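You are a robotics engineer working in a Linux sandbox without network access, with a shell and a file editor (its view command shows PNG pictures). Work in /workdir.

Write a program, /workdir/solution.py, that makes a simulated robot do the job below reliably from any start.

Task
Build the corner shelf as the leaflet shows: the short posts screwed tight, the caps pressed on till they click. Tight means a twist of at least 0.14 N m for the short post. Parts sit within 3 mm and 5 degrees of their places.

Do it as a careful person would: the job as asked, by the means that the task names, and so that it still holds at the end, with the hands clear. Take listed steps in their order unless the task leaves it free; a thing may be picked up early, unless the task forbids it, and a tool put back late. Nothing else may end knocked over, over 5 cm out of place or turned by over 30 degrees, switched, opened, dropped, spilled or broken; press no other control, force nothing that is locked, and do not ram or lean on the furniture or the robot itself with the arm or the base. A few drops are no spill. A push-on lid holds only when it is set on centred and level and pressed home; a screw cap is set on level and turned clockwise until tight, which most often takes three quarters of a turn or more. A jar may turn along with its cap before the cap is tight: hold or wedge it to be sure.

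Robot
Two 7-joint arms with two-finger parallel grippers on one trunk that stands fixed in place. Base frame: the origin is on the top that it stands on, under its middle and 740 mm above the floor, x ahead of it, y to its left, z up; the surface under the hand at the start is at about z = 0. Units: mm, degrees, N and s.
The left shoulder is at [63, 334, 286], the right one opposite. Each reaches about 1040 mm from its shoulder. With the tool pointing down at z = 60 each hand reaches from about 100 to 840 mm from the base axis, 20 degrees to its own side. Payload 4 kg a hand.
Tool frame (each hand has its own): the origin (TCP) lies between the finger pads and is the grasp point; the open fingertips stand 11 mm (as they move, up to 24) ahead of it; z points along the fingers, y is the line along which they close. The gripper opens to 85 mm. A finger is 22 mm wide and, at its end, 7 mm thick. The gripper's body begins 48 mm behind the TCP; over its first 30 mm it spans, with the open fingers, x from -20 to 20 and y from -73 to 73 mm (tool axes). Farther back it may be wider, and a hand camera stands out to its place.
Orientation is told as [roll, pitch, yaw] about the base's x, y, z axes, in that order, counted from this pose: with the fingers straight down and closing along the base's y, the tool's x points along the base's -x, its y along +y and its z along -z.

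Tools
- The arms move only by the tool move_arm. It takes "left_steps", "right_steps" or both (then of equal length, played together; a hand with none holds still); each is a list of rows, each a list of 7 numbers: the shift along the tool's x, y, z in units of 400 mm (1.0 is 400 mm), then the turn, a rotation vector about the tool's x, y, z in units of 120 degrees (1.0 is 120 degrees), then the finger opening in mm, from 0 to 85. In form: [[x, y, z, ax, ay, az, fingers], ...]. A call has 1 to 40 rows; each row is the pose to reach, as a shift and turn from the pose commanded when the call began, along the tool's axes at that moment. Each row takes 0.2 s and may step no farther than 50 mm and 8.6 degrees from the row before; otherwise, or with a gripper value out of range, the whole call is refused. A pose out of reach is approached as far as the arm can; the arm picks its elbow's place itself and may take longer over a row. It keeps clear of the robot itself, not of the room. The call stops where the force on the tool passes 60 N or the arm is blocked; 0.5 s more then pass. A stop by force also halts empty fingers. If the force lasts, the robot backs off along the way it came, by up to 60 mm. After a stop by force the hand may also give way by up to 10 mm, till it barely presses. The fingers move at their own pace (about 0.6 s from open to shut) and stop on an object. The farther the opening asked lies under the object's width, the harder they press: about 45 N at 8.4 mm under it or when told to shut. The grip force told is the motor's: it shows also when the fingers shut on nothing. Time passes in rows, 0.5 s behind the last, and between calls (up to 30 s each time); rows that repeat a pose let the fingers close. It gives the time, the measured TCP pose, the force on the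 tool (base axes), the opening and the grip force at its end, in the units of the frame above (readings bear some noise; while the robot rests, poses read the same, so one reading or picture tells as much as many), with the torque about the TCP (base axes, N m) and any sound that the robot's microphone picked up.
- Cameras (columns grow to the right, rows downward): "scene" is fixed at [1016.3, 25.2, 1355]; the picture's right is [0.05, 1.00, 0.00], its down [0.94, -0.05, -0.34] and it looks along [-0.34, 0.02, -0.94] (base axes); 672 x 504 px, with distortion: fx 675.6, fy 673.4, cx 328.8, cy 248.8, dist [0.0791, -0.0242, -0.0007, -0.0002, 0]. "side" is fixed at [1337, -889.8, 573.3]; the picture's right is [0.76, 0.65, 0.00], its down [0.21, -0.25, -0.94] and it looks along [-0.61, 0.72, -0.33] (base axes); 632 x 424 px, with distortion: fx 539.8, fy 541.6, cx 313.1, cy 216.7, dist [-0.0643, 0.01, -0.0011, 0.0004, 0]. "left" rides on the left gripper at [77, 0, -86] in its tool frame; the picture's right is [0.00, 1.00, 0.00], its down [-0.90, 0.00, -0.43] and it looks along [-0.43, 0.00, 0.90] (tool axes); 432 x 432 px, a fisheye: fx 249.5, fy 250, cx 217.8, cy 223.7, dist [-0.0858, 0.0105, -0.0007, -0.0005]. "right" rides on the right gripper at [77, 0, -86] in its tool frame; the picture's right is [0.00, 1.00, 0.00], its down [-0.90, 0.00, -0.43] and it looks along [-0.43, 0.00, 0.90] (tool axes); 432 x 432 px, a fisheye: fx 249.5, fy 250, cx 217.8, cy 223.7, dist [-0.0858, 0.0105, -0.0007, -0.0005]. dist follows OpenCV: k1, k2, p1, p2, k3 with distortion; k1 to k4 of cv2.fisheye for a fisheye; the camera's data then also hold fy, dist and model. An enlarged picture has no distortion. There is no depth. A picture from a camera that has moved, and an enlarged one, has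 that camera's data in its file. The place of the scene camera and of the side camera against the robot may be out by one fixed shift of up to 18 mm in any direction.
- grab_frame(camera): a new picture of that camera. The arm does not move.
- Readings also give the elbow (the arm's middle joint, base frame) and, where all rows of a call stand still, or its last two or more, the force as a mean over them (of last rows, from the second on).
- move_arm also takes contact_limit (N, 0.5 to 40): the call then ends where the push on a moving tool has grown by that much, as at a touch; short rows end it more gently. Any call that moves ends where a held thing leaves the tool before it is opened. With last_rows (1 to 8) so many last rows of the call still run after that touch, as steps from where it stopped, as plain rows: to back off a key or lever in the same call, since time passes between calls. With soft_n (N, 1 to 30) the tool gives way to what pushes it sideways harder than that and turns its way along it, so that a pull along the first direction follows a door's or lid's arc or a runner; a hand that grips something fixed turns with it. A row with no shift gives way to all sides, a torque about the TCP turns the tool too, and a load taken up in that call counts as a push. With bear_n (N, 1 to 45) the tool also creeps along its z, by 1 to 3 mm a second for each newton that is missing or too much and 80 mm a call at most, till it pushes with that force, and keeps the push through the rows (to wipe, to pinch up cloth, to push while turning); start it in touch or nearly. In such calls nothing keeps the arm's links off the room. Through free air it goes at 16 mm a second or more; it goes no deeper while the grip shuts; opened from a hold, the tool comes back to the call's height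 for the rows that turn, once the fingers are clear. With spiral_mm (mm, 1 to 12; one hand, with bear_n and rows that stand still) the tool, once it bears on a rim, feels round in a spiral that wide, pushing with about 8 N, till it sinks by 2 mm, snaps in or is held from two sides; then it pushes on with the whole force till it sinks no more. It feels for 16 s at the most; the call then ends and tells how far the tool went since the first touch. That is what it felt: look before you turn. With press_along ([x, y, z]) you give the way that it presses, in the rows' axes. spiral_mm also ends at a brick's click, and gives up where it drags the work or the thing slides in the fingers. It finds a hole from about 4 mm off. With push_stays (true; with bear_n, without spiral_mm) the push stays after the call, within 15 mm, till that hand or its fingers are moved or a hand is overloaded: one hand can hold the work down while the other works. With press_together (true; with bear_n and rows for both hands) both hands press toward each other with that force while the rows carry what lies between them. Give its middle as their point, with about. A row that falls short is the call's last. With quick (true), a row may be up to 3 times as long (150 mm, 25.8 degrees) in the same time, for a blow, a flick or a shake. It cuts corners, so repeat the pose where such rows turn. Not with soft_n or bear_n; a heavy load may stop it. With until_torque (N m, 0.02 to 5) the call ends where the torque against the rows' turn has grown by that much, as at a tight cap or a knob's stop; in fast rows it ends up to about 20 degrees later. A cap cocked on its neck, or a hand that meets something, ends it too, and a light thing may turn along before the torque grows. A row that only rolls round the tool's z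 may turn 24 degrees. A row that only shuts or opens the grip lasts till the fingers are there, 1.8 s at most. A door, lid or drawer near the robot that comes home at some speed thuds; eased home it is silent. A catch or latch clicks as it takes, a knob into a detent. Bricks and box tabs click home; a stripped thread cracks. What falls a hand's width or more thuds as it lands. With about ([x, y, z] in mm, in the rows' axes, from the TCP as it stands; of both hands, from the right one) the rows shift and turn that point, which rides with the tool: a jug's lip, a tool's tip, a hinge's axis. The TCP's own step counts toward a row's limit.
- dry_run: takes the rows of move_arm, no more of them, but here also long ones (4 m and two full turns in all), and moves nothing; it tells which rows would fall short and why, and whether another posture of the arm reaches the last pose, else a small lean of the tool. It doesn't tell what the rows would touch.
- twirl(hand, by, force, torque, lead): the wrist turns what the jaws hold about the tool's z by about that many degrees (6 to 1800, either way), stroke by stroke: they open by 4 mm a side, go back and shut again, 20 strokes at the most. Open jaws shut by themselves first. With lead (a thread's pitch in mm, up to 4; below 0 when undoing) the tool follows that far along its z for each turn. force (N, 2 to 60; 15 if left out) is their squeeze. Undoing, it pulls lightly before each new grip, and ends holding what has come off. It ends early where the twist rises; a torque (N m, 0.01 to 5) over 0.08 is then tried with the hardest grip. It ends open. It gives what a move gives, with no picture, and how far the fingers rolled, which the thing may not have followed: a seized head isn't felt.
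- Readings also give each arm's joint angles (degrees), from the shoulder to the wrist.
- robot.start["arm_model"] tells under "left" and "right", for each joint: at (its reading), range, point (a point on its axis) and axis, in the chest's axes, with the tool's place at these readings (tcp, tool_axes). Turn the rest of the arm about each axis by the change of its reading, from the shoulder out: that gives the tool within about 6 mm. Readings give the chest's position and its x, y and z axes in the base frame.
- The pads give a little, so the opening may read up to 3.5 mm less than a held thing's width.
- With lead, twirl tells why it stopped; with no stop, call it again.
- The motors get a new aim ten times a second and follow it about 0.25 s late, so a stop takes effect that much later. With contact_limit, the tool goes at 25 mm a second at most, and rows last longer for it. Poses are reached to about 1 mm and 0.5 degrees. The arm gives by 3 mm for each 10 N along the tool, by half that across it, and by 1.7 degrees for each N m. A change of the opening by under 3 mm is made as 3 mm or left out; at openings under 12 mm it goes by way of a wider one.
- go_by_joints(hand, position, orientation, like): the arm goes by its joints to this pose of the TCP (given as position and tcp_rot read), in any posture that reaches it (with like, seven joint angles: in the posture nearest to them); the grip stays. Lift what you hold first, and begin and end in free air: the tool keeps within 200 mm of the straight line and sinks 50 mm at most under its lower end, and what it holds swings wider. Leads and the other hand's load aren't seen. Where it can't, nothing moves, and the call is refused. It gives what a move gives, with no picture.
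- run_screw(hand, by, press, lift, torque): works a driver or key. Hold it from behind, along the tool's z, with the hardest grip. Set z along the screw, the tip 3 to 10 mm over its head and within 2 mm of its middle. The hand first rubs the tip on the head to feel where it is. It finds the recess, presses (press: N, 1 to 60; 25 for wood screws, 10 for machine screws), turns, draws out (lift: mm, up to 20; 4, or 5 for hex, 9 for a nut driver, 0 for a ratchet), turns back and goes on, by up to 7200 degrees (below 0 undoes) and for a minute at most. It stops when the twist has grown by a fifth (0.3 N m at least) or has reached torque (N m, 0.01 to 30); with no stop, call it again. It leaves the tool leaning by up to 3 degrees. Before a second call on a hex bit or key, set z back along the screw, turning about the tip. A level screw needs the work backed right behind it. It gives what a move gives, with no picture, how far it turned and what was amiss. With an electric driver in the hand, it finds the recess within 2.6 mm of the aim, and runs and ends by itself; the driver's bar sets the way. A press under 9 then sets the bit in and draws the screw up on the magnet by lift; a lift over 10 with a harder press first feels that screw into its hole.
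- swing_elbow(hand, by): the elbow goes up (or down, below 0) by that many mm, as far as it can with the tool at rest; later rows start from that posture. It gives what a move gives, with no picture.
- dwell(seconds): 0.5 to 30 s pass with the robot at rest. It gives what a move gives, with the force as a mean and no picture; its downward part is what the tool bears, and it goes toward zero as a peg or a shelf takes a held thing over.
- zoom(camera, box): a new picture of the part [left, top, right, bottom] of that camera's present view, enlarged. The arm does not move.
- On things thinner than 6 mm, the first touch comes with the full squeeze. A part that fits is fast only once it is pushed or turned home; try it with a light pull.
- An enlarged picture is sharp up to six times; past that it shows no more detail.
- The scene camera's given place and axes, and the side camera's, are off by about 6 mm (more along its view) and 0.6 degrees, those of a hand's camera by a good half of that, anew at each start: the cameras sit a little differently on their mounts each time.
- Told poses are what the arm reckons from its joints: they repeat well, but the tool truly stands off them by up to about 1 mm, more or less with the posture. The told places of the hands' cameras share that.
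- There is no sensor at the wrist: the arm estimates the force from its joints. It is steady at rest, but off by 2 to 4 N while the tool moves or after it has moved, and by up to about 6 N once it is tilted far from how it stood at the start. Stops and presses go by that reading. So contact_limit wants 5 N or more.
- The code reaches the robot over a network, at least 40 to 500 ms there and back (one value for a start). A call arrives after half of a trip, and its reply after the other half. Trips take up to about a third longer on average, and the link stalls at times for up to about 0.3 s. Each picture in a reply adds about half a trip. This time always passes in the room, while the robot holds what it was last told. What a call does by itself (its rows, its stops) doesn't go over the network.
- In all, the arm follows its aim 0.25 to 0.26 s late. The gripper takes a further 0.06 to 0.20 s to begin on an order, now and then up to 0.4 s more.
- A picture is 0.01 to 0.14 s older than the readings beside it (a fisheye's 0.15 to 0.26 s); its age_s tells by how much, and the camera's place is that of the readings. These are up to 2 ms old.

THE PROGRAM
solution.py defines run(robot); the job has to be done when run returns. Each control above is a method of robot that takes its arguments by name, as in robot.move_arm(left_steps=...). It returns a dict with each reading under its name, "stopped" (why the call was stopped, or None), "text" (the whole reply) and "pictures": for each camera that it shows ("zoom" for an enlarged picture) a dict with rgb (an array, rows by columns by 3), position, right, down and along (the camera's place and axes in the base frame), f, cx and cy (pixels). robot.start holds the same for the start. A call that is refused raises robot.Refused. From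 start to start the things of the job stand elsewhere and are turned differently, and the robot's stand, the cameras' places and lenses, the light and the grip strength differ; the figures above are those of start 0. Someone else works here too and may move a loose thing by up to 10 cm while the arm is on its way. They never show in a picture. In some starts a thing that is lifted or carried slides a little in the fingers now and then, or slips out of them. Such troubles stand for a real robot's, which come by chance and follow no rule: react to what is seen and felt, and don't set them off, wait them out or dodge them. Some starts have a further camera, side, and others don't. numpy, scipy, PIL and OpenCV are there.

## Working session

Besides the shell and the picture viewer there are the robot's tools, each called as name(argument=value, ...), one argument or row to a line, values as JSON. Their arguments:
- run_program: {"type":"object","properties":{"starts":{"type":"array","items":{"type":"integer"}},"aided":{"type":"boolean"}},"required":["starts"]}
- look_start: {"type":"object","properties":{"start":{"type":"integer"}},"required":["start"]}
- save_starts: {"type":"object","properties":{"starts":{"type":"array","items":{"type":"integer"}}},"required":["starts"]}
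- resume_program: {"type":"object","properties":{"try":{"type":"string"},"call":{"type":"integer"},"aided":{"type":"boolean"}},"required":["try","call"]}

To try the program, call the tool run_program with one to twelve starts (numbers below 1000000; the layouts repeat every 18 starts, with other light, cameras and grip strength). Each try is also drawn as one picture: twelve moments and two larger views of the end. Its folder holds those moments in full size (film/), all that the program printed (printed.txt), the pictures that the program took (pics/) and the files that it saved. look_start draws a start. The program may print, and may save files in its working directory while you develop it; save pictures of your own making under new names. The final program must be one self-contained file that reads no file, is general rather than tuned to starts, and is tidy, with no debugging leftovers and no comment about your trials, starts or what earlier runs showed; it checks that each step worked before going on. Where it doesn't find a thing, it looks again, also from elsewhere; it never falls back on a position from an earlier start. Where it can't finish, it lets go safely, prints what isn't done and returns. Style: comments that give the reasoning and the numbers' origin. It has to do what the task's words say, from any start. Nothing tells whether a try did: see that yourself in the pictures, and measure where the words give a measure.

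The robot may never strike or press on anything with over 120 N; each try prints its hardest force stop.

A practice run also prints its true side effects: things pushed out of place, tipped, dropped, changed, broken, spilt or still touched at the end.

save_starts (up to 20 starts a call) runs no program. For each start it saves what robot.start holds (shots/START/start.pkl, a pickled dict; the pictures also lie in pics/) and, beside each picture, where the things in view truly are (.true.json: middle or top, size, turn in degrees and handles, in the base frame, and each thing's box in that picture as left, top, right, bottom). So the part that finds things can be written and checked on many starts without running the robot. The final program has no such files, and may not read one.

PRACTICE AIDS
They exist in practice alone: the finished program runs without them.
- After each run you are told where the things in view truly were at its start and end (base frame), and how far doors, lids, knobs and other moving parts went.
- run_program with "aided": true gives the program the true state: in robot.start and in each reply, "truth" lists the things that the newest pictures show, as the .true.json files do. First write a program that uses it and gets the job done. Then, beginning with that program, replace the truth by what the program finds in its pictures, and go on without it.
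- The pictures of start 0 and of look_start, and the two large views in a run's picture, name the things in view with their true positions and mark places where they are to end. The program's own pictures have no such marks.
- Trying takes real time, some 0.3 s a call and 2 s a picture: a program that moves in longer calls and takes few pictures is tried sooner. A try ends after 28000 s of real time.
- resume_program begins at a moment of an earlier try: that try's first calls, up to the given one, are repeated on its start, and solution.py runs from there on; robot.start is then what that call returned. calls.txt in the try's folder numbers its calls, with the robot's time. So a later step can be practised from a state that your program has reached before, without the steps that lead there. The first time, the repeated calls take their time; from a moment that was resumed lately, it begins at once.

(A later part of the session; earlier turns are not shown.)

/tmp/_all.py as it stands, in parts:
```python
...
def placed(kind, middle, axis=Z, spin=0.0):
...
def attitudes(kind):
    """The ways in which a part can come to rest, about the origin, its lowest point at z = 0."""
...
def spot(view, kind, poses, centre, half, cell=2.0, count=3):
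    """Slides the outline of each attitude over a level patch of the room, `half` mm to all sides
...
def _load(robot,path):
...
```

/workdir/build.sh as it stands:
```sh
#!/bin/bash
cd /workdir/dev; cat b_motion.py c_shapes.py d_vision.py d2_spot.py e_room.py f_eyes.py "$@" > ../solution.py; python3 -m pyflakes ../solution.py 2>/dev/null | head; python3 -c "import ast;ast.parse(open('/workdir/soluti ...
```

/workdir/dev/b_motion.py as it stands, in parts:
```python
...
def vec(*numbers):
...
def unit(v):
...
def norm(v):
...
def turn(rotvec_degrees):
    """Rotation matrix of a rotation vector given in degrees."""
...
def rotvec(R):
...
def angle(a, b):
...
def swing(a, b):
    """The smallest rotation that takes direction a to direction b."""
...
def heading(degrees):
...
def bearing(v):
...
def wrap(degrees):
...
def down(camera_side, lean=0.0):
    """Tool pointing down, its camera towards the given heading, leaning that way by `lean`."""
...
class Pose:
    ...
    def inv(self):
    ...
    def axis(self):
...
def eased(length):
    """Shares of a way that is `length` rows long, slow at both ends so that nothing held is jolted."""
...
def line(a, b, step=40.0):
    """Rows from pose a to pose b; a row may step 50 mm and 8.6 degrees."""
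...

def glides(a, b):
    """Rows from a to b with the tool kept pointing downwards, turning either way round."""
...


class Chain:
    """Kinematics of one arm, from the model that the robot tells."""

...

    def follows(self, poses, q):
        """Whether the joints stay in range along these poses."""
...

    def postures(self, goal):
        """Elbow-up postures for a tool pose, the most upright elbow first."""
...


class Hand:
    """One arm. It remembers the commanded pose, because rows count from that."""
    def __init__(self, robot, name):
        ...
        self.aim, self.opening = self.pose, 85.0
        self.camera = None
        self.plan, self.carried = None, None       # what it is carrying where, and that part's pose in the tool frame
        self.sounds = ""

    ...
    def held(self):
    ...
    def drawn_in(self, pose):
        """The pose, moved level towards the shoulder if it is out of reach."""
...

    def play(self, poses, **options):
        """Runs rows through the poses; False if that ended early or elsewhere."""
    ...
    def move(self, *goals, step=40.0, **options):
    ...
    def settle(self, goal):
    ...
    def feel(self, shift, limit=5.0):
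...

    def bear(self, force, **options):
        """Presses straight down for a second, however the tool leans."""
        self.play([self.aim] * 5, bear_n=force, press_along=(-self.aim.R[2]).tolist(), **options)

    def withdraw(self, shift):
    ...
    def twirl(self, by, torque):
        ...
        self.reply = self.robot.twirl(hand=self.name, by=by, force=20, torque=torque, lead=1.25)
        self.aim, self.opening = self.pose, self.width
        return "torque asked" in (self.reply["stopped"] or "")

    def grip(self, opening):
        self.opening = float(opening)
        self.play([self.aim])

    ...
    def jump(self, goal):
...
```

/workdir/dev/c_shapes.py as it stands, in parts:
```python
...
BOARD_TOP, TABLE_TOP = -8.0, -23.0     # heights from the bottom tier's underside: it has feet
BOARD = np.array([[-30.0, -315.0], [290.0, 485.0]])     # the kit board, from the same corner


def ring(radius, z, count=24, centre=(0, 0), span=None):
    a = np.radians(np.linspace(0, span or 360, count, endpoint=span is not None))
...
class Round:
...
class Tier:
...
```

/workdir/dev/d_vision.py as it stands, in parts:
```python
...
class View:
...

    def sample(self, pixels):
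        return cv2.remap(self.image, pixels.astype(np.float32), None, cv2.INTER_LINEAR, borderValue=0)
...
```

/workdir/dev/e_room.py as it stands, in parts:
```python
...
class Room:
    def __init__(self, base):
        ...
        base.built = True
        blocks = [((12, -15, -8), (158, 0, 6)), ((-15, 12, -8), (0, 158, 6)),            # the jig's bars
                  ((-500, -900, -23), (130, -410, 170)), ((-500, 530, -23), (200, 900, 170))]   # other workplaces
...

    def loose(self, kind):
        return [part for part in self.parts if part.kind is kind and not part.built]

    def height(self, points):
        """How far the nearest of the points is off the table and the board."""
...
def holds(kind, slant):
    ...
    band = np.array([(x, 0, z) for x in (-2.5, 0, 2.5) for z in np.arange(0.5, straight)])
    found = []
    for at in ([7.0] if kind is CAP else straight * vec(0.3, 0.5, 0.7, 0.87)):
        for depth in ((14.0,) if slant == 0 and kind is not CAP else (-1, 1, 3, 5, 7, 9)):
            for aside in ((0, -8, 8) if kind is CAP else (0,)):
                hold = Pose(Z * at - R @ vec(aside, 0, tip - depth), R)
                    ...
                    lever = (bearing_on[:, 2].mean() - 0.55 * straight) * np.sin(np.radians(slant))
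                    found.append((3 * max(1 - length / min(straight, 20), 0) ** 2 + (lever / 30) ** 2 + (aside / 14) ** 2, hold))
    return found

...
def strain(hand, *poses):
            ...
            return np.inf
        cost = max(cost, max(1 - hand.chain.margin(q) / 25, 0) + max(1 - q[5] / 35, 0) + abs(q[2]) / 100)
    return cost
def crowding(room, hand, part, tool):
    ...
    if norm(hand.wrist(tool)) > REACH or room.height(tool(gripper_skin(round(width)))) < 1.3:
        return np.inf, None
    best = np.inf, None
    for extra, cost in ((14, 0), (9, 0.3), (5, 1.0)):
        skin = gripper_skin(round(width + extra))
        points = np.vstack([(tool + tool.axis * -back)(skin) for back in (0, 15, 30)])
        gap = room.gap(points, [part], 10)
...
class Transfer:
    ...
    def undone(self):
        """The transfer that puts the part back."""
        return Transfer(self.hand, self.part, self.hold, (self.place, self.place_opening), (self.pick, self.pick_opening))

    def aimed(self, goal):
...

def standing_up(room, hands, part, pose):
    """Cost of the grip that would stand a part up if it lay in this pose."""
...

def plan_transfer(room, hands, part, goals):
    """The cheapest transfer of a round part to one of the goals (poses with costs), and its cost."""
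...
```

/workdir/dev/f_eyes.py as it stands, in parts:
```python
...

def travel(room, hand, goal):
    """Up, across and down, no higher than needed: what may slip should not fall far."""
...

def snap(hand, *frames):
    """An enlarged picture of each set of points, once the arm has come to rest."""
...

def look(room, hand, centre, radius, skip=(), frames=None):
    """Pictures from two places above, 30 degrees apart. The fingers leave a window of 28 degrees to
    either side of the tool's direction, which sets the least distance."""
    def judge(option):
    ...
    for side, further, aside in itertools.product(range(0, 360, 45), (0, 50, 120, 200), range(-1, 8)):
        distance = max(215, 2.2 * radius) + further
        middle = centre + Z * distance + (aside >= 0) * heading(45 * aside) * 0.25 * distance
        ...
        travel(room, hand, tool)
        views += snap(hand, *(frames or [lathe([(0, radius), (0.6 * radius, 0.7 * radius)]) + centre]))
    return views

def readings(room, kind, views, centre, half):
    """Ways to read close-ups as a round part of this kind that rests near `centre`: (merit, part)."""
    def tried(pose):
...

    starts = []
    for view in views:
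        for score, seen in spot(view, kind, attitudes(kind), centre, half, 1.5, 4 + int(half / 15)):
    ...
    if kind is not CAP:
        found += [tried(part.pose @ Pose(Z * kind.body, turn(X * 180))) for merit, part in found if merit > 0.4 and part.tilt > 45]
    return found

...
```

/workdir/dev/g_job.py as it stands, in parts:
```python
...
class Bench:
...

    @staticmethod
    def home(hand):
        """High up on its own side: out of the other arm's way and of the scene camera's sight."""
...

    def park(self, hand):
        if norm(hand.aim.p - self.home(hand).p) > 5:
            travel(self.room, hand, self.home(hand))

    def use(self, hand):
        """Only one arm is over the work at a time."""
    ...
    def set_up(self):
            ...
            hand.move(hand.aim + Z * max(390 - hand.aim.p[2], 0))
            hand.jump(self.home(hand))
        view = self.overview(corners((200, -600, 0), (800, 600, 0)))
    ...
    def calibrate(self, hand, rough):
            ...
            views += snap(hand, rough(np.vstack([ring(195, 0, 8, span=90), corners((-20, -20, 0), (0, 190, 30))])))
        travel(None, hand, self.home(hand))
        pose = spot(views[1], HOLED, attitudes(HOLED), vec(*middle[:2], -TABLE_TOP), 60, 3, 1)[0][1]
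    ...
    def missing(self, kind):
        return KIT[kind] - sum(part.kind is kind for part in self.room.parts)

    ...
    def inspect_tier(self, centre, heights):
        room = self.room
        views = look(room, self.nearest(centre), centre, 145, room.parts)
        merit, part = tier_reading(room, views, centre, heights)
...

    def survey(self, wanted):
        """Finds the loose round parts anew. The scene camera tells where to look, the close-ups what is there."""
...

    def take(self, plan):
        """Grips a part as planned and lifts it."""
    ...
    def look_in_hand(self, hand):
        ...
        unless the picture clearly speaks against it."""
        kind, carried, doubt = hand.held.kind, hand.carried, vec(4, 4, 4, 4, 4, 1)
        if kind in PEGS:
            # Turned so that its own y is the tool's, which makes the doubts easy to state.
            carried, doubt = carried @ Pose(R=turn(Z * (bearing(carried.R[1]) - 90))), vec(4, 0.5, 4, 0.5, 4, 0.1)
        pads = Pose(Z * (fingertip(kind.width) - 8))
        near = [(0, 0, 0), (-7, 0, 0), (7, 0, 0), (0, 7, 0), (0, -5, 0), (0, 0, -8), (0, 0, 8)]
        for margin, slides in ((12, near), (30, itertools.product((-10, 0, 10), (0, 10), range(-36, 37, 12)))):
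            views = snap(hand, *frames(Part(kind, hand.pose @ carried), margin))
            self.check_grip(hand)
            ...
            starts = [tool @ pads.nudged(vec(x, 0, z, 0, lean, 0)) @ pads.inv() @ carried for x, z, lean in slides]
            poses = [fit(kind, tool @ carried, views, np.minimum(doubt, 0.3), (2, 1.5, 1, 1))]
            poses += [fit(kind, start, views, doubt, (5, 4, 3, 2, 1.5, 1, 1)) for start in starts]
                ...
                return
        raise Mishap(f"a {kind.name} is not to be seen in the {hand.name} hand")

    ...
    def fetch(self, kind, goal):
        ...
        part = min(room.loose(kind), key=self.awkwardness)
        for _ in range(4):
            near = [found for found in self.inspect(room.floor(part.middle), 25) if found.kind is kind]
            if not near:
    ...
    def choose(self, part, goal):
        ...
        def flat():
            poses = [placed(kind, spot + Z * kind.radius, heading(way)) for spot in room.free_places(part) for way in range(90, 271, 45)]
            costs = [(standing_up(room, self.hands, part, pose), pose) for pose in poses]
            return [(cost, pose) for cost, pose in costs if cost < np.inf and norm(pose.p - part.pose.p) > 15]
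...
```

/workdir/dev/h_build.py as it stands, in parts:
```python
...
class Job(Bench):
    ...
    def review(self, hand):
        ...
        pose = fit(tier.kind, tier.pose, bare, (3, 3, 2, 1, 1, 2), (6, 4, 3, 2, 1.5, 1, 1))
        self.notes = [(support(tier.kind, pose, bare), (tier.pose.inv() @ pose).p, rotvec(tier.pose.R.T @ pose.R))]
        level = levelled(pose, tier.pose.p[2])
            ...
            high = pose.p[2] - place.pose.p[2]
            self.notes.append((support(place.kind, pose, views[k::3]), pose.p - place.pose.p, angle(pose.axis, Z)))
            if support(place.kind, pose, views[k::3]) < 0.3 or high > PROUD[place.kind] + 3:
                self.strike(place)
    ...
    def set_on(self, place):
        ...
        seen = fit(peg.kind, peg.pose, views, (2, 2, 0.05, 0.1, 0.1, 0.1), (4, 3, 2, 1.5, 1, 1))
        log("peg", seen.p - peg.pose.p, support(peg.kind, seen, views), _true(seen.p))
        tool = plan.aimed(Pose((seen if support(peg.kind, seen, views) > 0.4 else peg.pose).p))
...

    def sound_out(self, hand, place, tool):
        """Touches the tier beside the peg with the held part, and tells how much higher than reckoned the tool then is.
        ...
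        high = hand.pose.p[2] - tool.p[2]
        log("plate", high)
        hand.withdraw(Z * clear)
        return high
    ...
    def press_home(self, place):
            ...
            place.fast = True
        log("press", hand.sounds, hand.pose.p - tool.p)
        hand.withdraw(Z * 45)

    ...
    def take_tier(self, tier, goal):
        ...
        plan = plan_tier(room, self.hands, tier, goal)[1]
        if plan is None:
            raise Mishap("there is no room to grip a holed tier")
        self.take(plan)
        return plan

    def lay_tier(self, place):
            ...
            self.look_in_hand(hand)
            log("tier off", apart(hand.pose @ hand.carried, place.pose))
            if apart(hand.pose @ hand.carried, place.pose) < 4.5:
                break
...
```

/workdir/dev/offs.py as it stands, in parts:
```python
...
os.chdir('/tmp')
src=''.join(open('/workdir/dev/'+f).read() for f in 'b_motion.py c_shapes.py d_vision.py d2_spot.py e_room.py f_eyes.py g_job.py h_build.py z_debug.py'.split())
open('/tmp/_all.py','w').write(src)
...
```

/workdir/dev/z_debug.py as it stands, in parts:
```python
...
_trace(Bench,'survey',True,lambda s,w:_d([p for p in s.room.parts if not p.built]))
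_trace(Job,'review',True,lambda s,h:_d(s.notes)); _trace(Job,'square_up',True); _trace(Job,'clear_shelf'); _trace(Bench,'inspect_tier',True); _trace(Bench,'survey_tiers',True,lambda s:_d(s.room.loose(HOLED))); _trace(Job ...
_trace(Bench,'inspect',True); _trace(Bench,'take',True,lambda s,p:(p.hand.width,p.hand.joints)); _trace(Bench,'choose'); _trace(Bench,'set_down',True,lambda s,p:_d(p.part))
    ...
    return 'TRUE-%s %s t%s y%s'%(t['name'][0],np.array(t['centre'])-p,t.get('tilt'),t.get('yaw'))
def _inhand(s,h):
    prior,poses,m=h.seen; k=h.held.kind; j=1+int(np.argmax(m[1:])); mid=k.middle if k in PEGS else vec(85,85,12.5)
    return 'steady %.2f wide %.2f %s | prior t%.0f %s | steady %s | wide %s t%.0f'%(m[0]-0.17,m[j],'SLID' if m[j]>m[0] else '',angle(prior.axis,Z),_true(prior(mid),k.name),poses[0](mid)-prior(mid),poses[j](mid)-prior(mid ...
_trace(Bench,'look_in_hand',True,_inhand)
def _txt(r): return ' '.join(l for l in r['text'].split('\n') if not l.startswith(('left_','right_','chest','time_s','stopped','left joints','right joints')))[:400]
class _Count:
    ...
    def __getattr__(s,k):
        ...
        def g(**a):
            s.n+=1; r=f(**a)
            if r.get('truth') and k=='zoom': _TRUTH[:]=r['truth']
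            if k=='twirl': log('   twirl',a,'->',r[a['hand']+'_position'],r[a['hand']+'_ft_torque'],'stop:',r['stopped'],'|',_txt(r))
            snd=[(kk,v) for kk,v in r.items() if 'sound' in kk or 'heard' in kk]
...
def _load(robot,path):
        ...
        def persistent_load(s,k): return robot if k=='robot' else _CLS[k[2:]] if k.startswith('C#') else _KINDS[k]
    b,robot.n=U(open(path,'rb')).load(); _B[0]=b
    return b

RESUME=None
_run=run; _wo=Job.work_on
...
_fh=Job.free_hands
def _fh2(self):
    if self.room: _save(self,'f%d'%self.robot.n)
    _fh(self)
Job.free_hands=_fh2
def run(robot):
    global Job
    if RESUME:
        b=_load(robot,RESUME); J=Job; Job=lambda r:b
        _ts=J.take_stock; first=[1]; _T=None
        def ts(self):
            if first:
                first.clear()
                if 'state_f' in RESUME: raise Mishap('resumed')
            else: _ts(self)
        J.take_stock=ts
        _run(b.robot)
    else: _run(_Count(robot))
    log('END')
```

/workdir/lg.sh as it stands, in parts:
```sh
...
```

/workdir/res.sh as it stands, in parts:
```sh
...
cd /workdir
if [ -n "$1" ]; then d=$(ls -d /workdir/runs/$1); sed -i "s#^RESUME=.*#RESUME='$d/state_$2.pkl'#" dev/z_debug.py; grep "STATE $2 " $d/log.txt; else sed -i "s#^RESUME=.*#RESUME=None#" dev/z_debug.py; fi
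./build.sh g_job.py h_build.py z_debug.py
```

```bash
cd /workdir/dev && mkdir -p old022 && cp *.py old022/ && python3 - <<'E'
import re
def sub(f,a,b):
    s=open(f).read(); assert s.count(a)==1,(f,a,s.count(a)); open(f,'w').write(s.replace(a,b))
def between(f,a,b,new):
    s=open(f).read(); i=s.index(a); j=s.index(b,i) if b else len(s); open(f,'w').write(s[:i]+new+s[j:])

# ---- motion
between('b_motion.py','def glides(','class Chain','''def glide(a, b, long_way):
    """Rows from a to b with the tool kept pointing downwards, turning the short or the long way round."""
    leans = [rotvec(swing(-Z, pose.axis)) for pose in (a, b)]
    first, last = (bearing(turn(-lean) @ pose.R[:, 0]) for lean, pose in zip(leans, (a, b)))
    spin = wrap(last - first) - long_way * np.copysign(360, wrap(last - first))
    length = max(norm(b.p - a.p) / 40, (abs(spin) + norm(leans[1] - leans[0])) / 8)
    return [Pose(a.p + share * (b.p - a.p), turn(leans[0] + share * (leans[1] - leans[0])) @ down(first + share * spin))
            for share in eased(length)]


''')
between('b_motion.py','    def follows(','    def postures(','')
sub('b_motion.py','''    def play(self, poses, **options):''','''    def reaches(self, poses):
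        """Asks the robot whether it can follow the poses. A dry run takes 40 rows, but longer ones."""
        rows = self.rows(poses[::-(1 + len(poses) // 40)][::-1])
        return "every row is in reach" in self.robot.dry_run(**{f"{self.name}_steps": rows})["text"]

    def play(self, poses, **options):''')
sub('b_motion.py','''        self.opening = float(opening)
''','''        self.opening = min(float(opening), 85.0)
''')
sub('b_motion.py','''        self.aim, self.opening = self.pose, self.width
''','''        self.aim, self.opening = self.pose, min(self.width, 85.0)
''')
sub('b_motion.py','''    def bear(self, force, **options):
        """Presses straight down for a second, however the tool leans."""
        self.play([self.aim] * 5, bear_n=force, press_along=(-self.aim.R[2]).tolist(), **options)
''','''    def bear(self, force, poses=None, **options):
        """Presses straight down, however the tool leans: along the poses, or else on the spot for a second."""
        self.play(poses or [self.aim] * 5, bear_n=force, press_along=(-self.aim.R[2]).tolist(), **options)
''')

# ---- shapes
sub('c_shapes.py','''BOARD = np.array([[-30.0, -315.0], [290.0, 485.0]])     # the kit board, from the same corner
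''','''BOARD = np.array([[-30.0, -315.0], [290.0, 485.0]])     # the kit board, from the same corner
TABLE_EDGE = vec(333, -375)                             # where the table ends: ahead, and to the right
LONG_PINS = [(235, y, BOARD_TOP) for y in (290, 355, 420)]      # the board's pins for the long posts
''')

# ---- vision
sub('d_vision.py','''    def sample(self, pixels):''','''    def shows(self, part):
        """The share of a part that is in the picture."""
        return float(self.sample(self.project(part.pose(part.kind.skin))[None])[..., 3].mean())

    def sample(self, pixels):''')

# ---- room
between('e_room.py','        blocks = [((12, -15','    def loose(','''        self.snags = []         # grips at which the fingers have met something that is not in this record
        blocks = [((12, -15, -8), (158, 0, 6)), ((-15, 12, -8), (0, 158, 6)),                # the jig's bars
                  ((-500, -900, -23), (91, -383, 59)), ((-500, -900, -23), (130, -420, 170)),   # a chest of drawers
                  ((-500, 520, -23), (200, 900, 170))]                                       # the next workplace
        blocks += [((231, y - 4, -8), (239, y + 4, 0)) for y in (-250, -185, -120, 25, 85, 145)]      # storage pins
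        blocks += [((x - 6, y - 6, z), (x + 6, y + 6, 10)) for x, y, z in LONG_PINS]
        blocks += [((x, y, -8), (x + 11, y + 77, 17)) for x in (39, 108) for y in (-222, 287)]        # the tiers' rests
        stop = Part(Block((170, -17, -8), (184, 17, 6)), base.pose @ Pose(R=turn(45 * Z)))
        self.leaflet = Part(Block((-150, -140, 0), (0, 310, 310)), base.pose @ Pose((-50, 0, -23), turn(-22 * Y)))
        self.fixtures = [Part(Block(*block), base.pose) for block in blocks] + [stop, self.leaflet]

''')
sub('e_room.py','''    def height(self, points):''','''    def printed(self, part):
        """The leaflet's pictures of the parts look much like the parts."""
        return self.leaflet.kind.distance(self.leaflet.pose.inv()([part.middle]))[0] < 30

    def height(self, points):''')
sub('e_room.py','''    found = []
    for at in ([7.0]''','''    found = []
    # Leaning that way, the camera looks down the part's axis: it cannot judge its tilt, and it hides the peg.
    blind = (15 <= slant <= 60) * (1.5 if kind is CAP else 4)
    for at in ([7.0]''')
sub('e_room.py','''                    found.append((3 * max(1 - length / min(straight, 20), 0) ** 2 + (lever / 30) ** 2 + (aside / 14) ** 2, hold))
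''','''                    slight = max(1 - length / min(straight, 20), 0)
                    found.append((blind + 3 * slight ** 2 + (lever / 30) ** 2 + (aside / 14) ** 2, hold))
''')
sub('e_room.py','abs(q[2]) / 100)','abs(q[2]) / 50)')
sub('e_room.py','''        return np.inf, None
    best = np.inf, None
    for extra''','''        return np.inf, None
    if any(norm(tool.p - snag.p) < 12 and norm(rotvec(tool.R.T @ snag.R)) < 20 for snag in room.snags):
        return np.inf, None
    best = np.inf, None
    for extra''')
sub('e_room.py','''        return Transfer(self.hand, self.part, self.hold, (self.place, self.place_opening), (self.pick, self.pick_opening))
''','''        return Transfer(self.hand, self.part, self.hold, *[(self.pick, self.pick_opening)] * 2)
''')
between('e_room.py','def standing_up(','def plan_transfer(','''def gripping(room, hands, part, pose, slants):
    """Cost of the best grip at one of these slants, if the part lay in this pose."""
    options = [(cost + lean, (hand, tool)) for slant in slants for cost, hold in holds(part.kind, slant)
               for lean, tool in spun(pose, hold) for hand in hands]
    return cheapest(options, lambda option: crowding(room, option[0], part, option[1]))[0]


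STRADDLE = 13.0        # at this opening the fingertips ride on a lying post's back without touching its neighbour


def plan_drag(room, hands, part):
    """How to slide a hemmed-in part to where it can be gripped: (hand, tool pose on its back, shift)."""
    kind, skin = part.kind, part.pose(part.kind.skin)
    spots = [part.middle] if kind is CAP else part.pose([Z * kind.body * share for share in (0.6, 0.35, 0.85)])
    sides = bearing(part.pose.axis) + np.arange(0, 360, 180 if 45 < part.tilt < 135 else 45)
    lift = Z * (fingertip(STRADDLE) + (kind.middle[2] if abs(part.pose.axis[2]) > 0.7 else kind.radius - 2))
    tools = [(hand, Pose(spot + lift, down(side))) for spot in spots for side in sides
             for hand in sorted(hands, key=lambda hand: -hand.side * spot[1])]
    least = min(room.gap(skin, [part]), 2.5) - 1

    def judge(shift):
        path = np.linspace(0, shift, 8)
        if any(room.gap(skin + step, [part], 5) < least or room.height(skin + step) < -2.5 for step in path):
            return np.inf, None
        for hand, tool in tools:
            swept = np.vstack([tool(gripper_skin(STRADDLE)) + step for step in path])
            if room.gap(swept, [part], 5) > 1 and room.height(swept) > 1.3 and strain(hand, tool, tool + shift) < np.inf:
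                return gripping(room, [hand], part, part.pose + shift, (0, 90, -90)), (hand, tool, shift)
        return np.inf, None

    shifts = [heading(bearing(part.pose.axis) + way) * length for way in range(0, 360, 30) for length in (15, 30, 50)]
    brink = [((TABLE_EDGE - room.jig.inv()(part.middle + shift)[:2]) * (1, -1)).min() for shift in shifts]
    return cheapest([(norm(shift) / 30 + 20 / spare, shift) for shift, spare in zip(shifts, brink) if spare > 12], judge)[1]


''')

# ---- getting about
between('f_eyes.py','def travel(','def snap(','''def free_way(room, hand, goal, long_way):
    """Rows that go up, across and down, no higher than needed: what may slip should not fall far.
    An empty hand keeps above the tallest part, in case one stands where none is known."""
    cloud, least = gripper_skin(round(hand.width)), LONG.height + 15
    if hand.held:
        cloud, least = np.vstack([cloud, hand.carried(hand.held.kind.skin)]), 18

    def free(pose):
        return room is None or room.height(pose(cloud)) >= least and room.gap(pose(cloud), [hand.held]) >= 18

    for height in np.arange(min(hand.aim.p[2], goal.p[2]), 460, 20):
        ends = [hand.drawn_in(pose + Z * max(height - pose.p[2], 0)) for pose in (hand.aim, goal)]
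        if all(map(free, ends)):
            way = [hand.drawn_in(pose) for pose in glide(*ends, long_way)]
            if all(map(free, way)):
                return line(hand.aim, ends[0]) + way + line(ends[1], goal)
    return None


def change_posture(hand, goal):
    """Goes by the joints to a place high above the goal, with the tool upright so that it does not swing low."""
    start, end = (hand.drawn_in(Pose((*pose.p[:2], 400), swing(pose.axis, -Z) @ pose.R)) for pose in (hand.aim, goal))
    hand.move(hand.drawn_in(hand.aim + Z * max(330 - hand.aim.p[2], 0)), start)
    try:
        hand.jump(end)
    except hand.robot.Refused:
        hand.jump(hand.home)
        hand.jump(end)


def travel(room, hand, goal):
    """Takes the hand to a pose, round all that is known to be in the way."""
    for last_resort in (False, True):
        if last_resort:
            change_posture(hand, goal)
        ways = filter(None, (free_way(room, hand, goal, long_way) for long_way in (False, True)))
        way = next(filter(hand.reaches, ways), None) or last_resort and free_way(room, hand, goal, False)
        if way and hand.play(way):
            return
        if way and hand.reply["stopped"]:
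            raise Mishap(f"the {hand.name} hand was stopped on its way: {hand.reply['stopped']}")
    raise Mishap(f"the {hand.name} hand did not get to its goal")


''')
sub('b_motion.py','''        self.camera = None
''','''        self.home = Pose((450, 450 * self.side, 390), down(0))     # out of the other arm's way and the scene camera's
        self.camera = None
''')
sub('f_eyes.py','''either side of the tool's direction, which sets the least distance."""''','''either side of the tool's direction, which sets the distance; from 245 mm they clear a standing long post."""''')
sub('f_eyes.py','max(215, 2.2 * radius)','max(245, 2.2 * radius)')
sub('f_eyes.py','def look(room, hand, centre, radius, skip=(), frames=None):','def dome(centre, radius):\n    return lathe([(0, radius), (0.6 * radius, 0.7 * radius)]) + centre\n\n\ndef look(room, hand, centre, radius, skip, frames):')
sub('f_eyes.py','snap(hand, *(frames or [lathe([(0, radius), (0.6 * radius, 0.7 * radius)]) + centre]))','snap(hand, *frames)')
sub('f_eyes.py','''def readings(room, kind, views, centre, half):
    """Ways to read close-ups as a round part of this kind that rests near `centre`: (merit, part)."""''','''def readings(room, kind, views, centre, half, known):
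    """Ways to read close-ups as a round part of this kind that rests near `centre`: (merit, part).
    The poses of the parts that were known there are tried as well."""''')
sub('f_eyes.py','''    starts = []
    for view in views:''','''    starts = [part.pose for part in known if part.kind is kind]
    for view in views:''')
sub('f_eyes.py','''part.tilt > 45]
    return found''','''part.tilt > 45]
    return [(merit, part) for merit, part in found if not room.printed(part)]''')

# ---- bench
between('g_job.py','    @staticmethod\n    def home','    def use(','''    def park(self, hand):
        if norm(hand.aim.p - hand.home.p) > 5:
            travel(self.room, hand, hand.home)

''')
sub('g_job.py','hand.jump(self.home(hand))','hand.jump(hand.home)')
sub('g_job.py','travel(None, hand, self.home(hand))','travel(None, hand, hand.home)')
sub('g_job.py','return KIT[kind] - sum(part.kind is kind for part in self.room.parts)','return max(KIT[kind] - sum(part.kind is kind for part in self.room.parts), 0)')
sub('g_job.py','centre, 145, room.parts)','centre, 145, room.parts, [dome(centre, 145)])')
between('g_job.py','    def survey(self, wanted):','    def take(self, plan):','''    def hints(self):
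        """Where the scene camera makes out loose round parts: (score, part), the clearest first."""
        room, found = self.room, []
        for middle, view in self.tiles():
            view = view.without([part for part in room.parts if part.built or part.kind is HOLED])
            for kind, x in itertools.product(PEGS, (-125, 125)):
                found += [(score, Part(kind, pose)) for score, pose in spot(view, kind, attitudes(kind), middle + X * x, 126, 2, 5)]
        return sorted((hint for hint in found if not room.printed(hint[1])), key=lambda hint: -hint[0])

    def survey(self, wanted):
        """Brings the record of loose round parts up to date.
        The scene camera tells where to look, the close-ups what is there."""
        room, hints, looked = self.room, self.hints(), []
        likely = [hint for score, hint in hints if score > 0.45]

        def follow(point, half=45.0):
            if all(norm(point - place) > 0.6 * half for place in looked):
                looked.append(point)
                with contextlib.suppress(OutOfSight):
                    self.inspect(point, half)

        def vacant(hint):
            return not any(overlap(hint, part) for part in room.parts)

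        doubtful = [part for kind in PEGS for part in room.loose(kind)
                    if not any(hint.kind is kind and norm((hint.middle - part.middle)[:2]) < 12 for hint in likely)]
        # Upright long posts are in the hands' way, so they count as there until they have been looked for.
        tall = [Part(LONG, room.jig @ Pose(pin)) for pin in LONG_PINS if self.missing(LONG)]
        for hint in tall + [hint for hint in likely if hint.kind is LONG and hint.tilt < 10][:len(room.loose(LONG)) + self.missing(LONG)]:
            if vacant(hint):
                room.parts.append(hint)
                doubtful.insert(0, hint)
        for part in doubtful:
            if part in room.parts:
                follow(room.floor(part.middle))
        for hint in likely:
            if self.missing(hint.kind) and vacant(hint):
                follow(vec(*hint.middle[:2], room.board))
        # What is still missing may have fallen onto a tier, or lie where the scene camera cannot make it out.
        top = max((part for part in room.parts if part.built and isinstance(part.kind, Tier)), key=lambda tier: tier.middle[2])
        further = [(tier.middle, 75) for tier in [top] + room.loose(HOLED)]
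        further += [(vec(*hint.middle[:2], room.board), 45) for _, hint in hints if hint.kind is wanted and vacant(hint)][:5]
        grid = room.jig([(x, y, BOARD_TOP) for x in (-10, 115, 240) for y in range(-340, 560, 125)])
        further += [(point, 66) for point in sorted(grid, key=lambda point: norm(point - room.base.middle))]
        for point, half in further:
            if wanted in PEGS and self.missing(wanted):
                follow(point, half)

    def inspect(self, centre, half):
        """Renews what is known of the loose round parts whose middles lie within `half` of a place."""
        room = self.room

        def there(part):
            off = part.middle - centre
            return part.kind in PEGS and not part.built and np.abs(off[:2]).max() < half and -25 < off[2] < 75

        before = [part for part in room.parts if there(part)]
        frame = np.vstack([dome(centre, half + 40)] + [frames(part)[0] for part in before])
        views = look(room, self.nearest(centre), centre, half + 40, before, [frame])
        unseen = [part for part in before if min(view.shows(part) for view in views) < 0.6]
        room.parts = [part for part in room.parts if part not in before]
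        covers = [part for part in room.parts if part.middle[2] > centre[2] + 8 and (part.built or part.kind is HOLED)]
        views = [view.without(covers) for view in views]
        found = [entry for kind in PEGS for entry in readings(room, kind, views, centre, half + 6, before)]
        for merit, part in sorted(found, key=lambda entry: -entry[0]):
            # Edges in the arm's shadow are faint, so less will do for a part that lies as it was last seen.
            # One too many has to be plain to see; then another must have gone from its recorded place.
            known = any(old.kind is part.kind and norm(old.middle - part.middle) < 5
                        and angle(old.pose.axis, part.pose.axis) < 10 for old in before)
            least = 0.28 if known else 0.42 if self.missing(part.kind) else 0.62
            if merit > least and not any(overlap(part, other) for other in room.parts):
                room.rest(part, views[0].pose.p / 2 + views[1].pose.p / 2)
                room.parts.append(part)
        # What was not in full view cannot be ruled out.
        room.parts += [part for part in unseen if not any(overlap(part, other) for other in room.parts)]
        return [part for part in room.parts if there(part)]

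    def confirm(self, hand, part):
        """A last look from close by, since the part may have been moved while the arm was on its way."""
        kind = part.kind
        covers = [other for other in self.room.loose(HOLED) if other.middle[2] > part.middle[2] + 10]
        views = [view.without(covers) for view in snap(hand, *frames(part))]
        poses = [fit(kind, part.pose, views, (2, 2, 2, 1, 1, 1), (*reaches, 2, 1.5, 1, 1)) for reaches in ((), (5, 4, 3))]
        merits = [support(kind, pose, views) for pose in poses]
        if max(merits) < 0.17:
            raise Mishap(f"a {kind.name} is no longer where it was")
        seen = Part(kind, poses[int(merits[1] > merits[0] + 0.05)])
        if kind in PEGS:
            # One picture does not tell the depth, so only a level shift across the line of sight counts.
            ray, shift = unit(part.middle - views[0].pose.p), seen.middle - part.middle
            seen.pose = part.pose + (shift - ray * (shift @ ray)) * (1, 1, 0)
        part.pose = seen.pose

    def approach(self, hand, part, tool, opening):
        """Brings the open jaws round a part."""
        hold = part.pose.inv() @ tool
        self.use(hand).grip(opening)
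        travel(self.room, hand, tool + tool.axis * -HOVER)
        self.confirm(hand, part)
        tool = part.pose @ hold
        hand.settle(tool + tool.axis * -22)
        hand.move(hand.aim + tool.axis * 22, step=5, contact_limit=10)
        if norm(hand.pose.p - tool.p) > 3:
            self.room.snags += [tool] * (not part.built)
            raise Mishap(f"the fingers met something on their way to a {part.kind.name}")

    def drag_clear(self, part):
        """Slides a part into the open under the fingertips, whose rubber grips better than the board."""
        plan = plan_drag(self.room, self.hands, part) if part.kind is CAP or part.tilt > 45 else None
        if plan is None:
            raise Mishap(f"there is no room to grip a {part.kind.name}")
        hand, tool, shift = plan
        self.use(hand).grip(STRADDLE)
        travel(self.room, hand, tool + Z * HOVER)
        self.confirm(hand, part)
        hand.settle(tool + Z * 8)
        if hand.feel(Z * -14):
            hand.bear(6, line(hand.aim, hand.aim + shift, 3))
            part.pose = part.pose + shift
        hand.withdraw(Z * HOVER)

''')
sub('g_job.py','''        kind, carried, doubt = hand.held.kind, hand.carried, vec(4, 4, 4, 4, 4, 1)
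''','''        kind, carried, doubt, steady = hand.held.kind, hand.carried, vec(4, 4, 4, 4, 4, 1), np.full(6, 0.3)
''')
sub('g_job.py','''vec(4, 0.5, 4, 0.5, 4, 0.1)
''','''vec(4, 0.5, 4, 0.5, 4, 0.1)
            # An upright part that slides does so along its axis.
            steady[2] = 3 if angle((hand.pose @ carried).axis, Z) < 10 else 0.3
''')
between('g_job.py','            poses = [fit(kind, tool @ carried, views, np.minimum','        raise Mishap(f"a {kind.name} is not to be seen in the','''            poses = [fit(kind, tool @ carried, views, steady, (*reaches, 2, 1.5, 1, 1)) for reaches in ((), (6, 4, 3))]
            poses += [fit(kind, start, views, doubt, (5, 4, 3, 2, 1.5, 1, 1)) for start in starts]
            merits = [support(kind, pose, views) + trust for pose, trust in zip(poses, [0.22, 0.17] + [0] * len(starts))]
            if max(merits) > least:
                hand.carried = tool.inv() @ poses[int(np.argmax(merits))]
                return
''')
sub('g_job.py','''        for margin, slides in ((12, near), (30, itertools.product((-10, 0, 10), (0, 10), range(-36, 37, 12)))):
''','''        far = itertools.product((-10, 0, 10), (0, 10), range(-36, 37, 12))
        for margin, slides, least in ((12, near, 0.42), (30, far, 0.55)):
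''')
sub('g_job.py','''            if plan is None:
                raise Mishap(f"there is no room to grip a {kind.name}")
            self.take(plan)''','''            if plan is None:
                self.drag_clear(part)
                continue
            self.take(plan)''')
sub('g_job.py','for _ in range(4):\n            near','for _ in range(5):\n            near')
sub('g_job.py','standing_up(room, self.hands, part, pose)','gripping(room, self.hands, part, pose, (-45,))')

# ---- build
between('h_build.py','        self.notes = [','        level = ','')
between('h_build.py','            self.notes.append','            if support(place.kind','')
between('h_build.py','        log("peg"','    def sound_out','''        seat = Pose((seen if support(peg.kind, seen, views) > 0.4 else peg.pose).p)
        tool = plan.aimed(seat)
        tool = tool + Z * self.sound_out(hand, place, tool)
        hand.settle(tool + Z * (peg.kind.height + 4))
        hand.sounds = ""
        hand.feel(Z * -(peg.kind.height + 7))

        def stuck(slack=0.0):
            high = hand.pose.p[2] - tool.p[2]
            return "snap" not in hand.sounds and high > (PROUD[kind] + peg.kind.straight) / 2 + slack

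        for width in (4, 7):
            if stuck():
                hand.bear(8, spiral_mm=width)
        # A thread takes hold at once and would bring the tier along, so in doubt a short post is not lifted again.
        if stuck(1.5 * (kind is SHORT)):
            raise Mishap(f"a {kind.name} does not go onto its {peg.kind.name}")
        self.let_go(hand)
        place.fill(plan.part)
        place.part.pose = seat + Z * PROUD[kind]
        place.fast = kind is CAP and "snap" in hand.sounds

''')
sub('h_build.py','        log("plate", high)\n','')
sub('h_build.py','        log("press", hand.sounds, hand.pose.p - tool.p)\n','')
sub('h_build.py','            log("tier off", apart(hand.pose @ hand.carried, place.pose))\n','')
between('h_build.py','def run(robot):',None,'''def run(robot):
    job, setbacks = Job(robot), []
    # Each mishap leads to a fresh look at everything. Six at the same stage of the work end the attempt.
    while job.to_do and setbacks.count(len(job.to_do)) < 6:
        try:
            if setbacks:
                job.free_hands()
            job.take_stock()
            while job.to_do:
                job.work_on(job.to_do[0])
        except Exception as error:
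            trouble = error
            setbacks.append(len(job.to_do))
    with contextlib.suppress(Mishap, robot.Refused):
        job.free_hands()
    if job.to_do:
        print(f"Not done: {', '.join(place.kind.name for place in job.to_do)}. Last trouble: {trouble}")
''')

# ---- debug hooks from outside
sub('z_debug.py',"lambda s,h:_d(s.notes))","lambda s,h:_sups(5))")
between('z_debug.py','def _inhand(','_trace(Bench,\'look_in_hand\'','''_SUP=[]; _su=support
def support(kind,pose,views):
    r=_su(kind,pose,views); _SUP.append((kind,pose,r)); del _SUP[:-60]; return r
def _sups(n): return ' '.join('%s%.2f%s'%(k.name[0],m,p.p if m>0.2 else '') for k,p,m in _SUP[-n:])
_lih=Bench.look_in_hand
def _lih2(s,h):
    _SUP.clear(); s._prior=h.carried; return _lih(s,h)
Bench.look_in_hand=_lih2
def _inhand(s,h):
    k=h.held.kind; mid=k.middle if k in PEGS else vec(85,85,12.5); prior=h.pose@s._prior; now=h.pose@h.carried; m=[x[2] for x in _SUP[:9]]
    return 'st %.2f %.2f wide %.2f %s | t%.0f->%.0f shift %s | %s'%(m[0],m[1],max(m[2:]),'FAR' if len(_SUP)>9 else 'SLID' if max(m[2:])>max(m[0]+0.22,m[1]+0.17) else '',angle(prior.axis,Z),angle(now.axis,Z),now(mid)-prior(mid),_true(now(mid),k.name))
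_trace(Job,'sound_out',extra=lambda s,*a:'peg '+_sups(1)+_true(_SUP[-1][1].p)); _trace(Bench,'drag_clear',True)
_trace(Bench,'let_go',extra=lambda s,h:'')
_fe=Hand.feel
def _feel(s,shift,**k):
    z=s.aim.p[2]; r=_fe(s,shift,**k); log('   feel',shift[2].round(1),'went %.1f'%(s.pose.p[2]-z),r); return r
Hand.feel=_feel
_re=Hand.reaches
def _reaches(s,poses):
    r=_re(s,poses)
    if not r: log('   NOREACH',s.name,len(poses),_d(poses[-1]),s.joints,_DRY[0][:160])
    return r
Hand.reaches=_reaches; _DRY=['']
''')
sub('z_debug.py',"            if k=='twirl'","            if k=='dry_run': _DRY[0]=r['text']\n            if k=='twirl'")
sub('z_debug.py',"s.n+=1; r=f(**a)","s.n+=k!='dry_run'; r=f(**a)")
sub('z_debug.py',"""def _fh2(self):
""","""def _fh2(self):
    e=_sys._getframe(1).f_locals.get('trouble')
    if e is not None and e is not _LAST[0]:
        _LAST[0]=e; log('TROUBLE',repr(e)[:200],''.join(_tb.format_exception(e))[-900:] if not isinstance(e,Mishap) else '')
""")
sub('z_debug.py',"RESUME=None" if "RESUME=None" in open('z_debug.py').read() else "XX","_LAST=[None]\nimport sys as _sys\nRESUME=None")
sub('z_debug.py',"b,robot.n=U(open(path,'rb')).load(); _B[0]=b","""b,robot.n=U(open(path,'rb')).load(); _B[0]=b
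    for h in b.hands: h.home=Pose((450,450*h.side,390),down(0))
    r=Room(Part(BOTTOM,b.room.jig)); b.room.fixtures,b.room.leaflet=r.fixtures,r.leaflet; b.room.snags=getattr(b.room,'snags',[])""")
sub('z_debug.py',"lambda s,h,p,*a:_d(p)+' '+_true(p.middle,p.kind.name))","lambda s,h,p,*a:_sups(2)[:4]+' '+_true(p.middle,p.kind.name))")
E
cd /workdir && ./res.sh; grep -c dry_run runs/023_start9/calls.txt; tail -3 runs/023_start9/calls.txt
```

```text
8
251 667.1 s dry_run
252 667.2 s dry_run
253 667.4 s dry_run
```

```bash
cd /workdir && sed -i "s/s.n+=k!='dry_run'; r=f/s.n+=1; r=f/" dev/z_debug.py && ./res.sh && cat > dev/t_grip.py <<'E'
exec(open('/workdir/dev/offs.py').read())
import json,time
class Rb: pass
def world(s):
    rb=Rb(); rb.start=pickle.load(open(f'/workdir/shots/{s}/start.pkl','rb')); b=Job(rb)
    t=json.load(open(glob.glob(f'/workdir/shots/{s}/pics/000_scene*.true.json')[0])); t=t if isinstance(t,list) else t.get('things',t)
    o=np.array([x['centre'] for x in t if 'stud' in x['name']][0])-(85,85,9)
    b.room=room=Room(Part(BOTTOM,Pose(o)))
    room.parts+=[Part(HOLED,Pose(o+(0,y,17))) for y in (-255,255)]
    for x in t:
        k={'short post':SHORT,'long post':LONG,'post cap':CAP}.get(x['name'])
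        if not k: continue
        c=np.array(x['centre'],float)
        if k is SHORT and c[2]<40:
            z=26.6 if c[2]>22 else 11.6 if c[2]<13 else c[2]+5
            p=Part(k,placed(k,vec(c[0],c[1],z),heading(x['yaw']))); p.ok=c[2]>22 or c[2]<13
        else: p=Part(k,placed(k,c)); p.ok=True
        room.parts.append(p)
    return b,o
if __name__=='__main__':
  for s in map(int,sys.argv[1:]):
    b,o=world(s); out=[]
    for p in b.room.loose(SHORT)+b.room.loose(CAP):
        if not p.ok: out.append('tilted'); continue
        t=time.time(); c=plan_transfer(b.room,b.hands,p,[(0,p.pose)])[0]
        out.append('%s%.1f'%(p.kind.name[0],c))
        if c>12:
            d=plan_drag(b.room,b.hands,p); out.append('%s drag %s (%.0fs)'%((p.middle-o).round(),d and d[2].round(),time.time()-t))
    print(s,*out)
E
(python3 dev/t_grip.py 0 1 2 3 4 5 6 7 8 > /tmp/a.txt 2>&1 &  python3 dev/t_grip.py 9 10 11 12 13 14 15 16 17 > /tmp/b.txt 2>&1; wait); cat /tmp/a.txt /tmp/b.txt
```

```text
0 s0.4 s0.3 s0.2 c0.1 c0.1 c0.2
1 s0.6 s0.0 s0.2 c0.2 c0.4 c0.1
2 tilted s0.0 s0.0 c0.7 c0.7 c0.1
3 s0.2 s0.5 tilted c0.4 c1.0 c0.1
4 s0.0 s0.0 s2.4 c0.1 c4.3 c0.1
5 s0.9 s0.3 s0.2 c0.1 c0.1 c0.1
6 tilted s0.0 s0.0 c0.8 c0.4 c3.0
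7 s0.0 s0.0 s0.3 c0.5 c0.4 c0.1
8 s0.2 s0.0 s0.1 c0.1 c0.1 c0.7
9 s0.1 tilted s0.0 c0.1 c1.9 c0.1
10 s0.0 s0.1 s1.9 c0.1 c0.1 c1.1
11 s0.1 s0.6 s0.0 c0.1 c1.9 c0.4
12 s1.8 tilted s0.0 c0.7 c0.1 c0.3
13 s1.7 s0.2 s0.3 c0.4 c0.1 c0.1
14 s0.0 s0.1 s0.0 c0.4 c0.1 c0.1
15 s2.0 s0.0 s0.0 c0.1 c0.4 c0.1
16 s0.1 s0.0 s0.1 c0.1 c0.1 c0.2
17 s0.5 tilted s0.3 c0.1 c0.1 c1.8
```

```bash
cd /workdir && ./lg.sh 022_start3 210 | grep "TROUBLE\|STATE\|WORK\|inspect" | sed -n '9,28p'
```

```text
201 inspect [[592.7 53.2 14.9], 45.00] => [S[593.3 52.4 27.7] t90 b-47] #11 (22s)
201 STATE c110 call 110
201 === WORK 1 short post
219 inspect [[519.5 -324.7 14.9], 25] => [S[519.7 -324.6 26.4] t90 b-47] #12 (17s)
407 STATE c163 call 163
407 === WORK 2 short post
418 inspect [[624.6 -362.3 14.9], 25] => [S[624.4 -362.8 17.9] t107 b-112] #17 (9s)
460 inspect [[585. -60.3 14.9], 25] => [S[583.9 -60.4 26.8] t90 b-90] #20 (8s)
506 TROUBLE Mishap('a short post is no longer where it was') 
506 STATE f220 call 220
550 inspect [[686.7 83.2 14.9], 45.00] => [C[681.7 85.2 9.5] t0 b156] #26 (13s)
558 inspect [[554.7 67.2 14.9], 45.00] => [S[594. 52.8 26.5] t90 b-46, S[565.3 45.6 26.6] t90 b-41] #27 (9s)
558 STATE c257 call 257
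558 === WORK 2 short post
572 inspect [[594. 52.8 14.9], 25] => [S[594. 52.9 27.2] t90 b-46] #28 (14s)
572 TROUBLE Mishap('there is no room to grip a short post') 
572 STATE f263 call 263
582 TROUBLE Refused('85.3 is not a number from 0 to 85') ution.py", line 1690, in free_hands
582 STATE f265 call 265
584 TROUBLE Refused('85.3 is not a number from 0 to 85') ution.py", line 1690, in free_hands
```

```bash
cd /workdir && cat > /tmp/t.py <<'E'
exec(open('/workdir/dev/offs.py').read())
import time
b=_load(None,'/workdir/runs/022_start3/state_c257.pkl')
for p in b.room.loose(SHORT):
    t=time.time(); print(_d(p),plan_transfer(b.room,b.hands,p,[(0,p.pose)])[0],time.time()-t); t=time.time()
    d=plan_drag(b.room,b.hands,p); print(_d(d),time.time()-t)
E
python3 /tmp/t.py; ./res.sh 022_start3 c257
```

```text
S[594.   52.8  26.5] t90 b-46 inf 2.9878900051116943
[left, P[590.1  56.8  60.6] lean0 cam-46, [ 34.7 -36.    0. ]] 1.5824809074401855
S[565.3  45.6  26.6] t90 b-41 inf 3.3815109729766846
None 0.7615821361541748
  558/ 713 STATE c257 call 257
```

resume_program(
  try="022_start3",
  call=257,
  aided=true,
)

```text
start 3: the program ran to its end; ended at 1768 s after 671 calls; force stops 0; side effects: none; picture: runs/024_start3/film.png
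truly, at the start (base frame, mm): holed tier middle [450.0, -190.0, 53.0], turned 90.0 degrees; holed tier middle [450.0, 320.0, 53.0], turned 90.0 degrees; long post middle [600.0, 270.0, 72.0], turned 90.0 degrees; long post middle [600.0, 335.0, 72.0], turned 90.0 degrees; long post middle [600.0, 400.0, 72.0], turned 90.0 degrees; short post middle [594.0, 53.0, 27.0], turned -137.0 degrees; post cap middle [682.0, 86.0, 9.0], turned 13.0 degrees; short post middle [520.0, -325.0, 27.0], turned -135.0 degrees; post cap middle [675.0, 329.0, 9.0], turned 130.0 degrees; short post middle [624.0, -363.0, 18.0], turned -59.0 degrees; post cap middle [524.0, 414.0, 24.0], turned -75.0 degrees; corner shelf leaflet middle [184.0, 53.0, 133.0], turned 92.0 degrees; studded bottom tier middle [450.0, 65.0, 32.0], turned 90.0 degrees; corner shelf kit board middle [495.0, 65.0, 20.0], turned 90.0 degrees; seat cover middle [289.0, 669.0, 58.0], its own corners [[418.0, 786.0, 59.0], [170.0, 791.0, 59.0], [163.0, 558.0, 59.0], [411.0, 554.0, 59.0]], 100% lying open; stool seat board middle [290.0, 670.0, 49.0], turned 180.0 degrees
truly, at the end (base frame, mm): holed tier middle [452.0, 64.0, 115.0], turned 90.0 degrees; holed tier middle [452.0, 63.0, 219.0], turned 91.0 degrees; long post middle [392.0, 119.0, 168.0], turned 66.0 degrees; long post middle [507.0, 5.0, 168.0], turned 47.0 degrees; long post middle [392.0, 4.0, 168.0], turned 50.0 degrees; short post middle [507.0, 5.0, 80.0], turned -134.0 degrees; post cap middle [392.0, 119.0, 225.0], turned 0.0 degrees; short post middle [392.0, 4.0, 80.0], turned -14.0 degrees; post cap middle [392.0, 4.0, 225.0], turned 151.0 degrees; short post middle [392.0, 119.0, 80.0], turned 45.0 degrees; post cap middle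 [507.0, 5.0, 225.0], turned -26.0 degrees; seat cover middle [289.0, 669.0, 58.0], its own corners [[418.0, 786.0, 59.0], [170.0, 791.0, 59.0], [163.0, 558.0, 59.0], [411.0, 554.0, 59.0]], 100% lying open; stool seat board middle [290.0, 670.0, 49.0], turned 180.0 degrees
truly, parts that move: island right top drawer slides from 0 (shut) to 351 (open) mm: 0 at the start, 0 to 0 on the way, 0 at the end; first panel cam turns from 0 (shut) to 170 (open) degrees: -0 at the start, -0 to -0 on the way, -0 at the end
```

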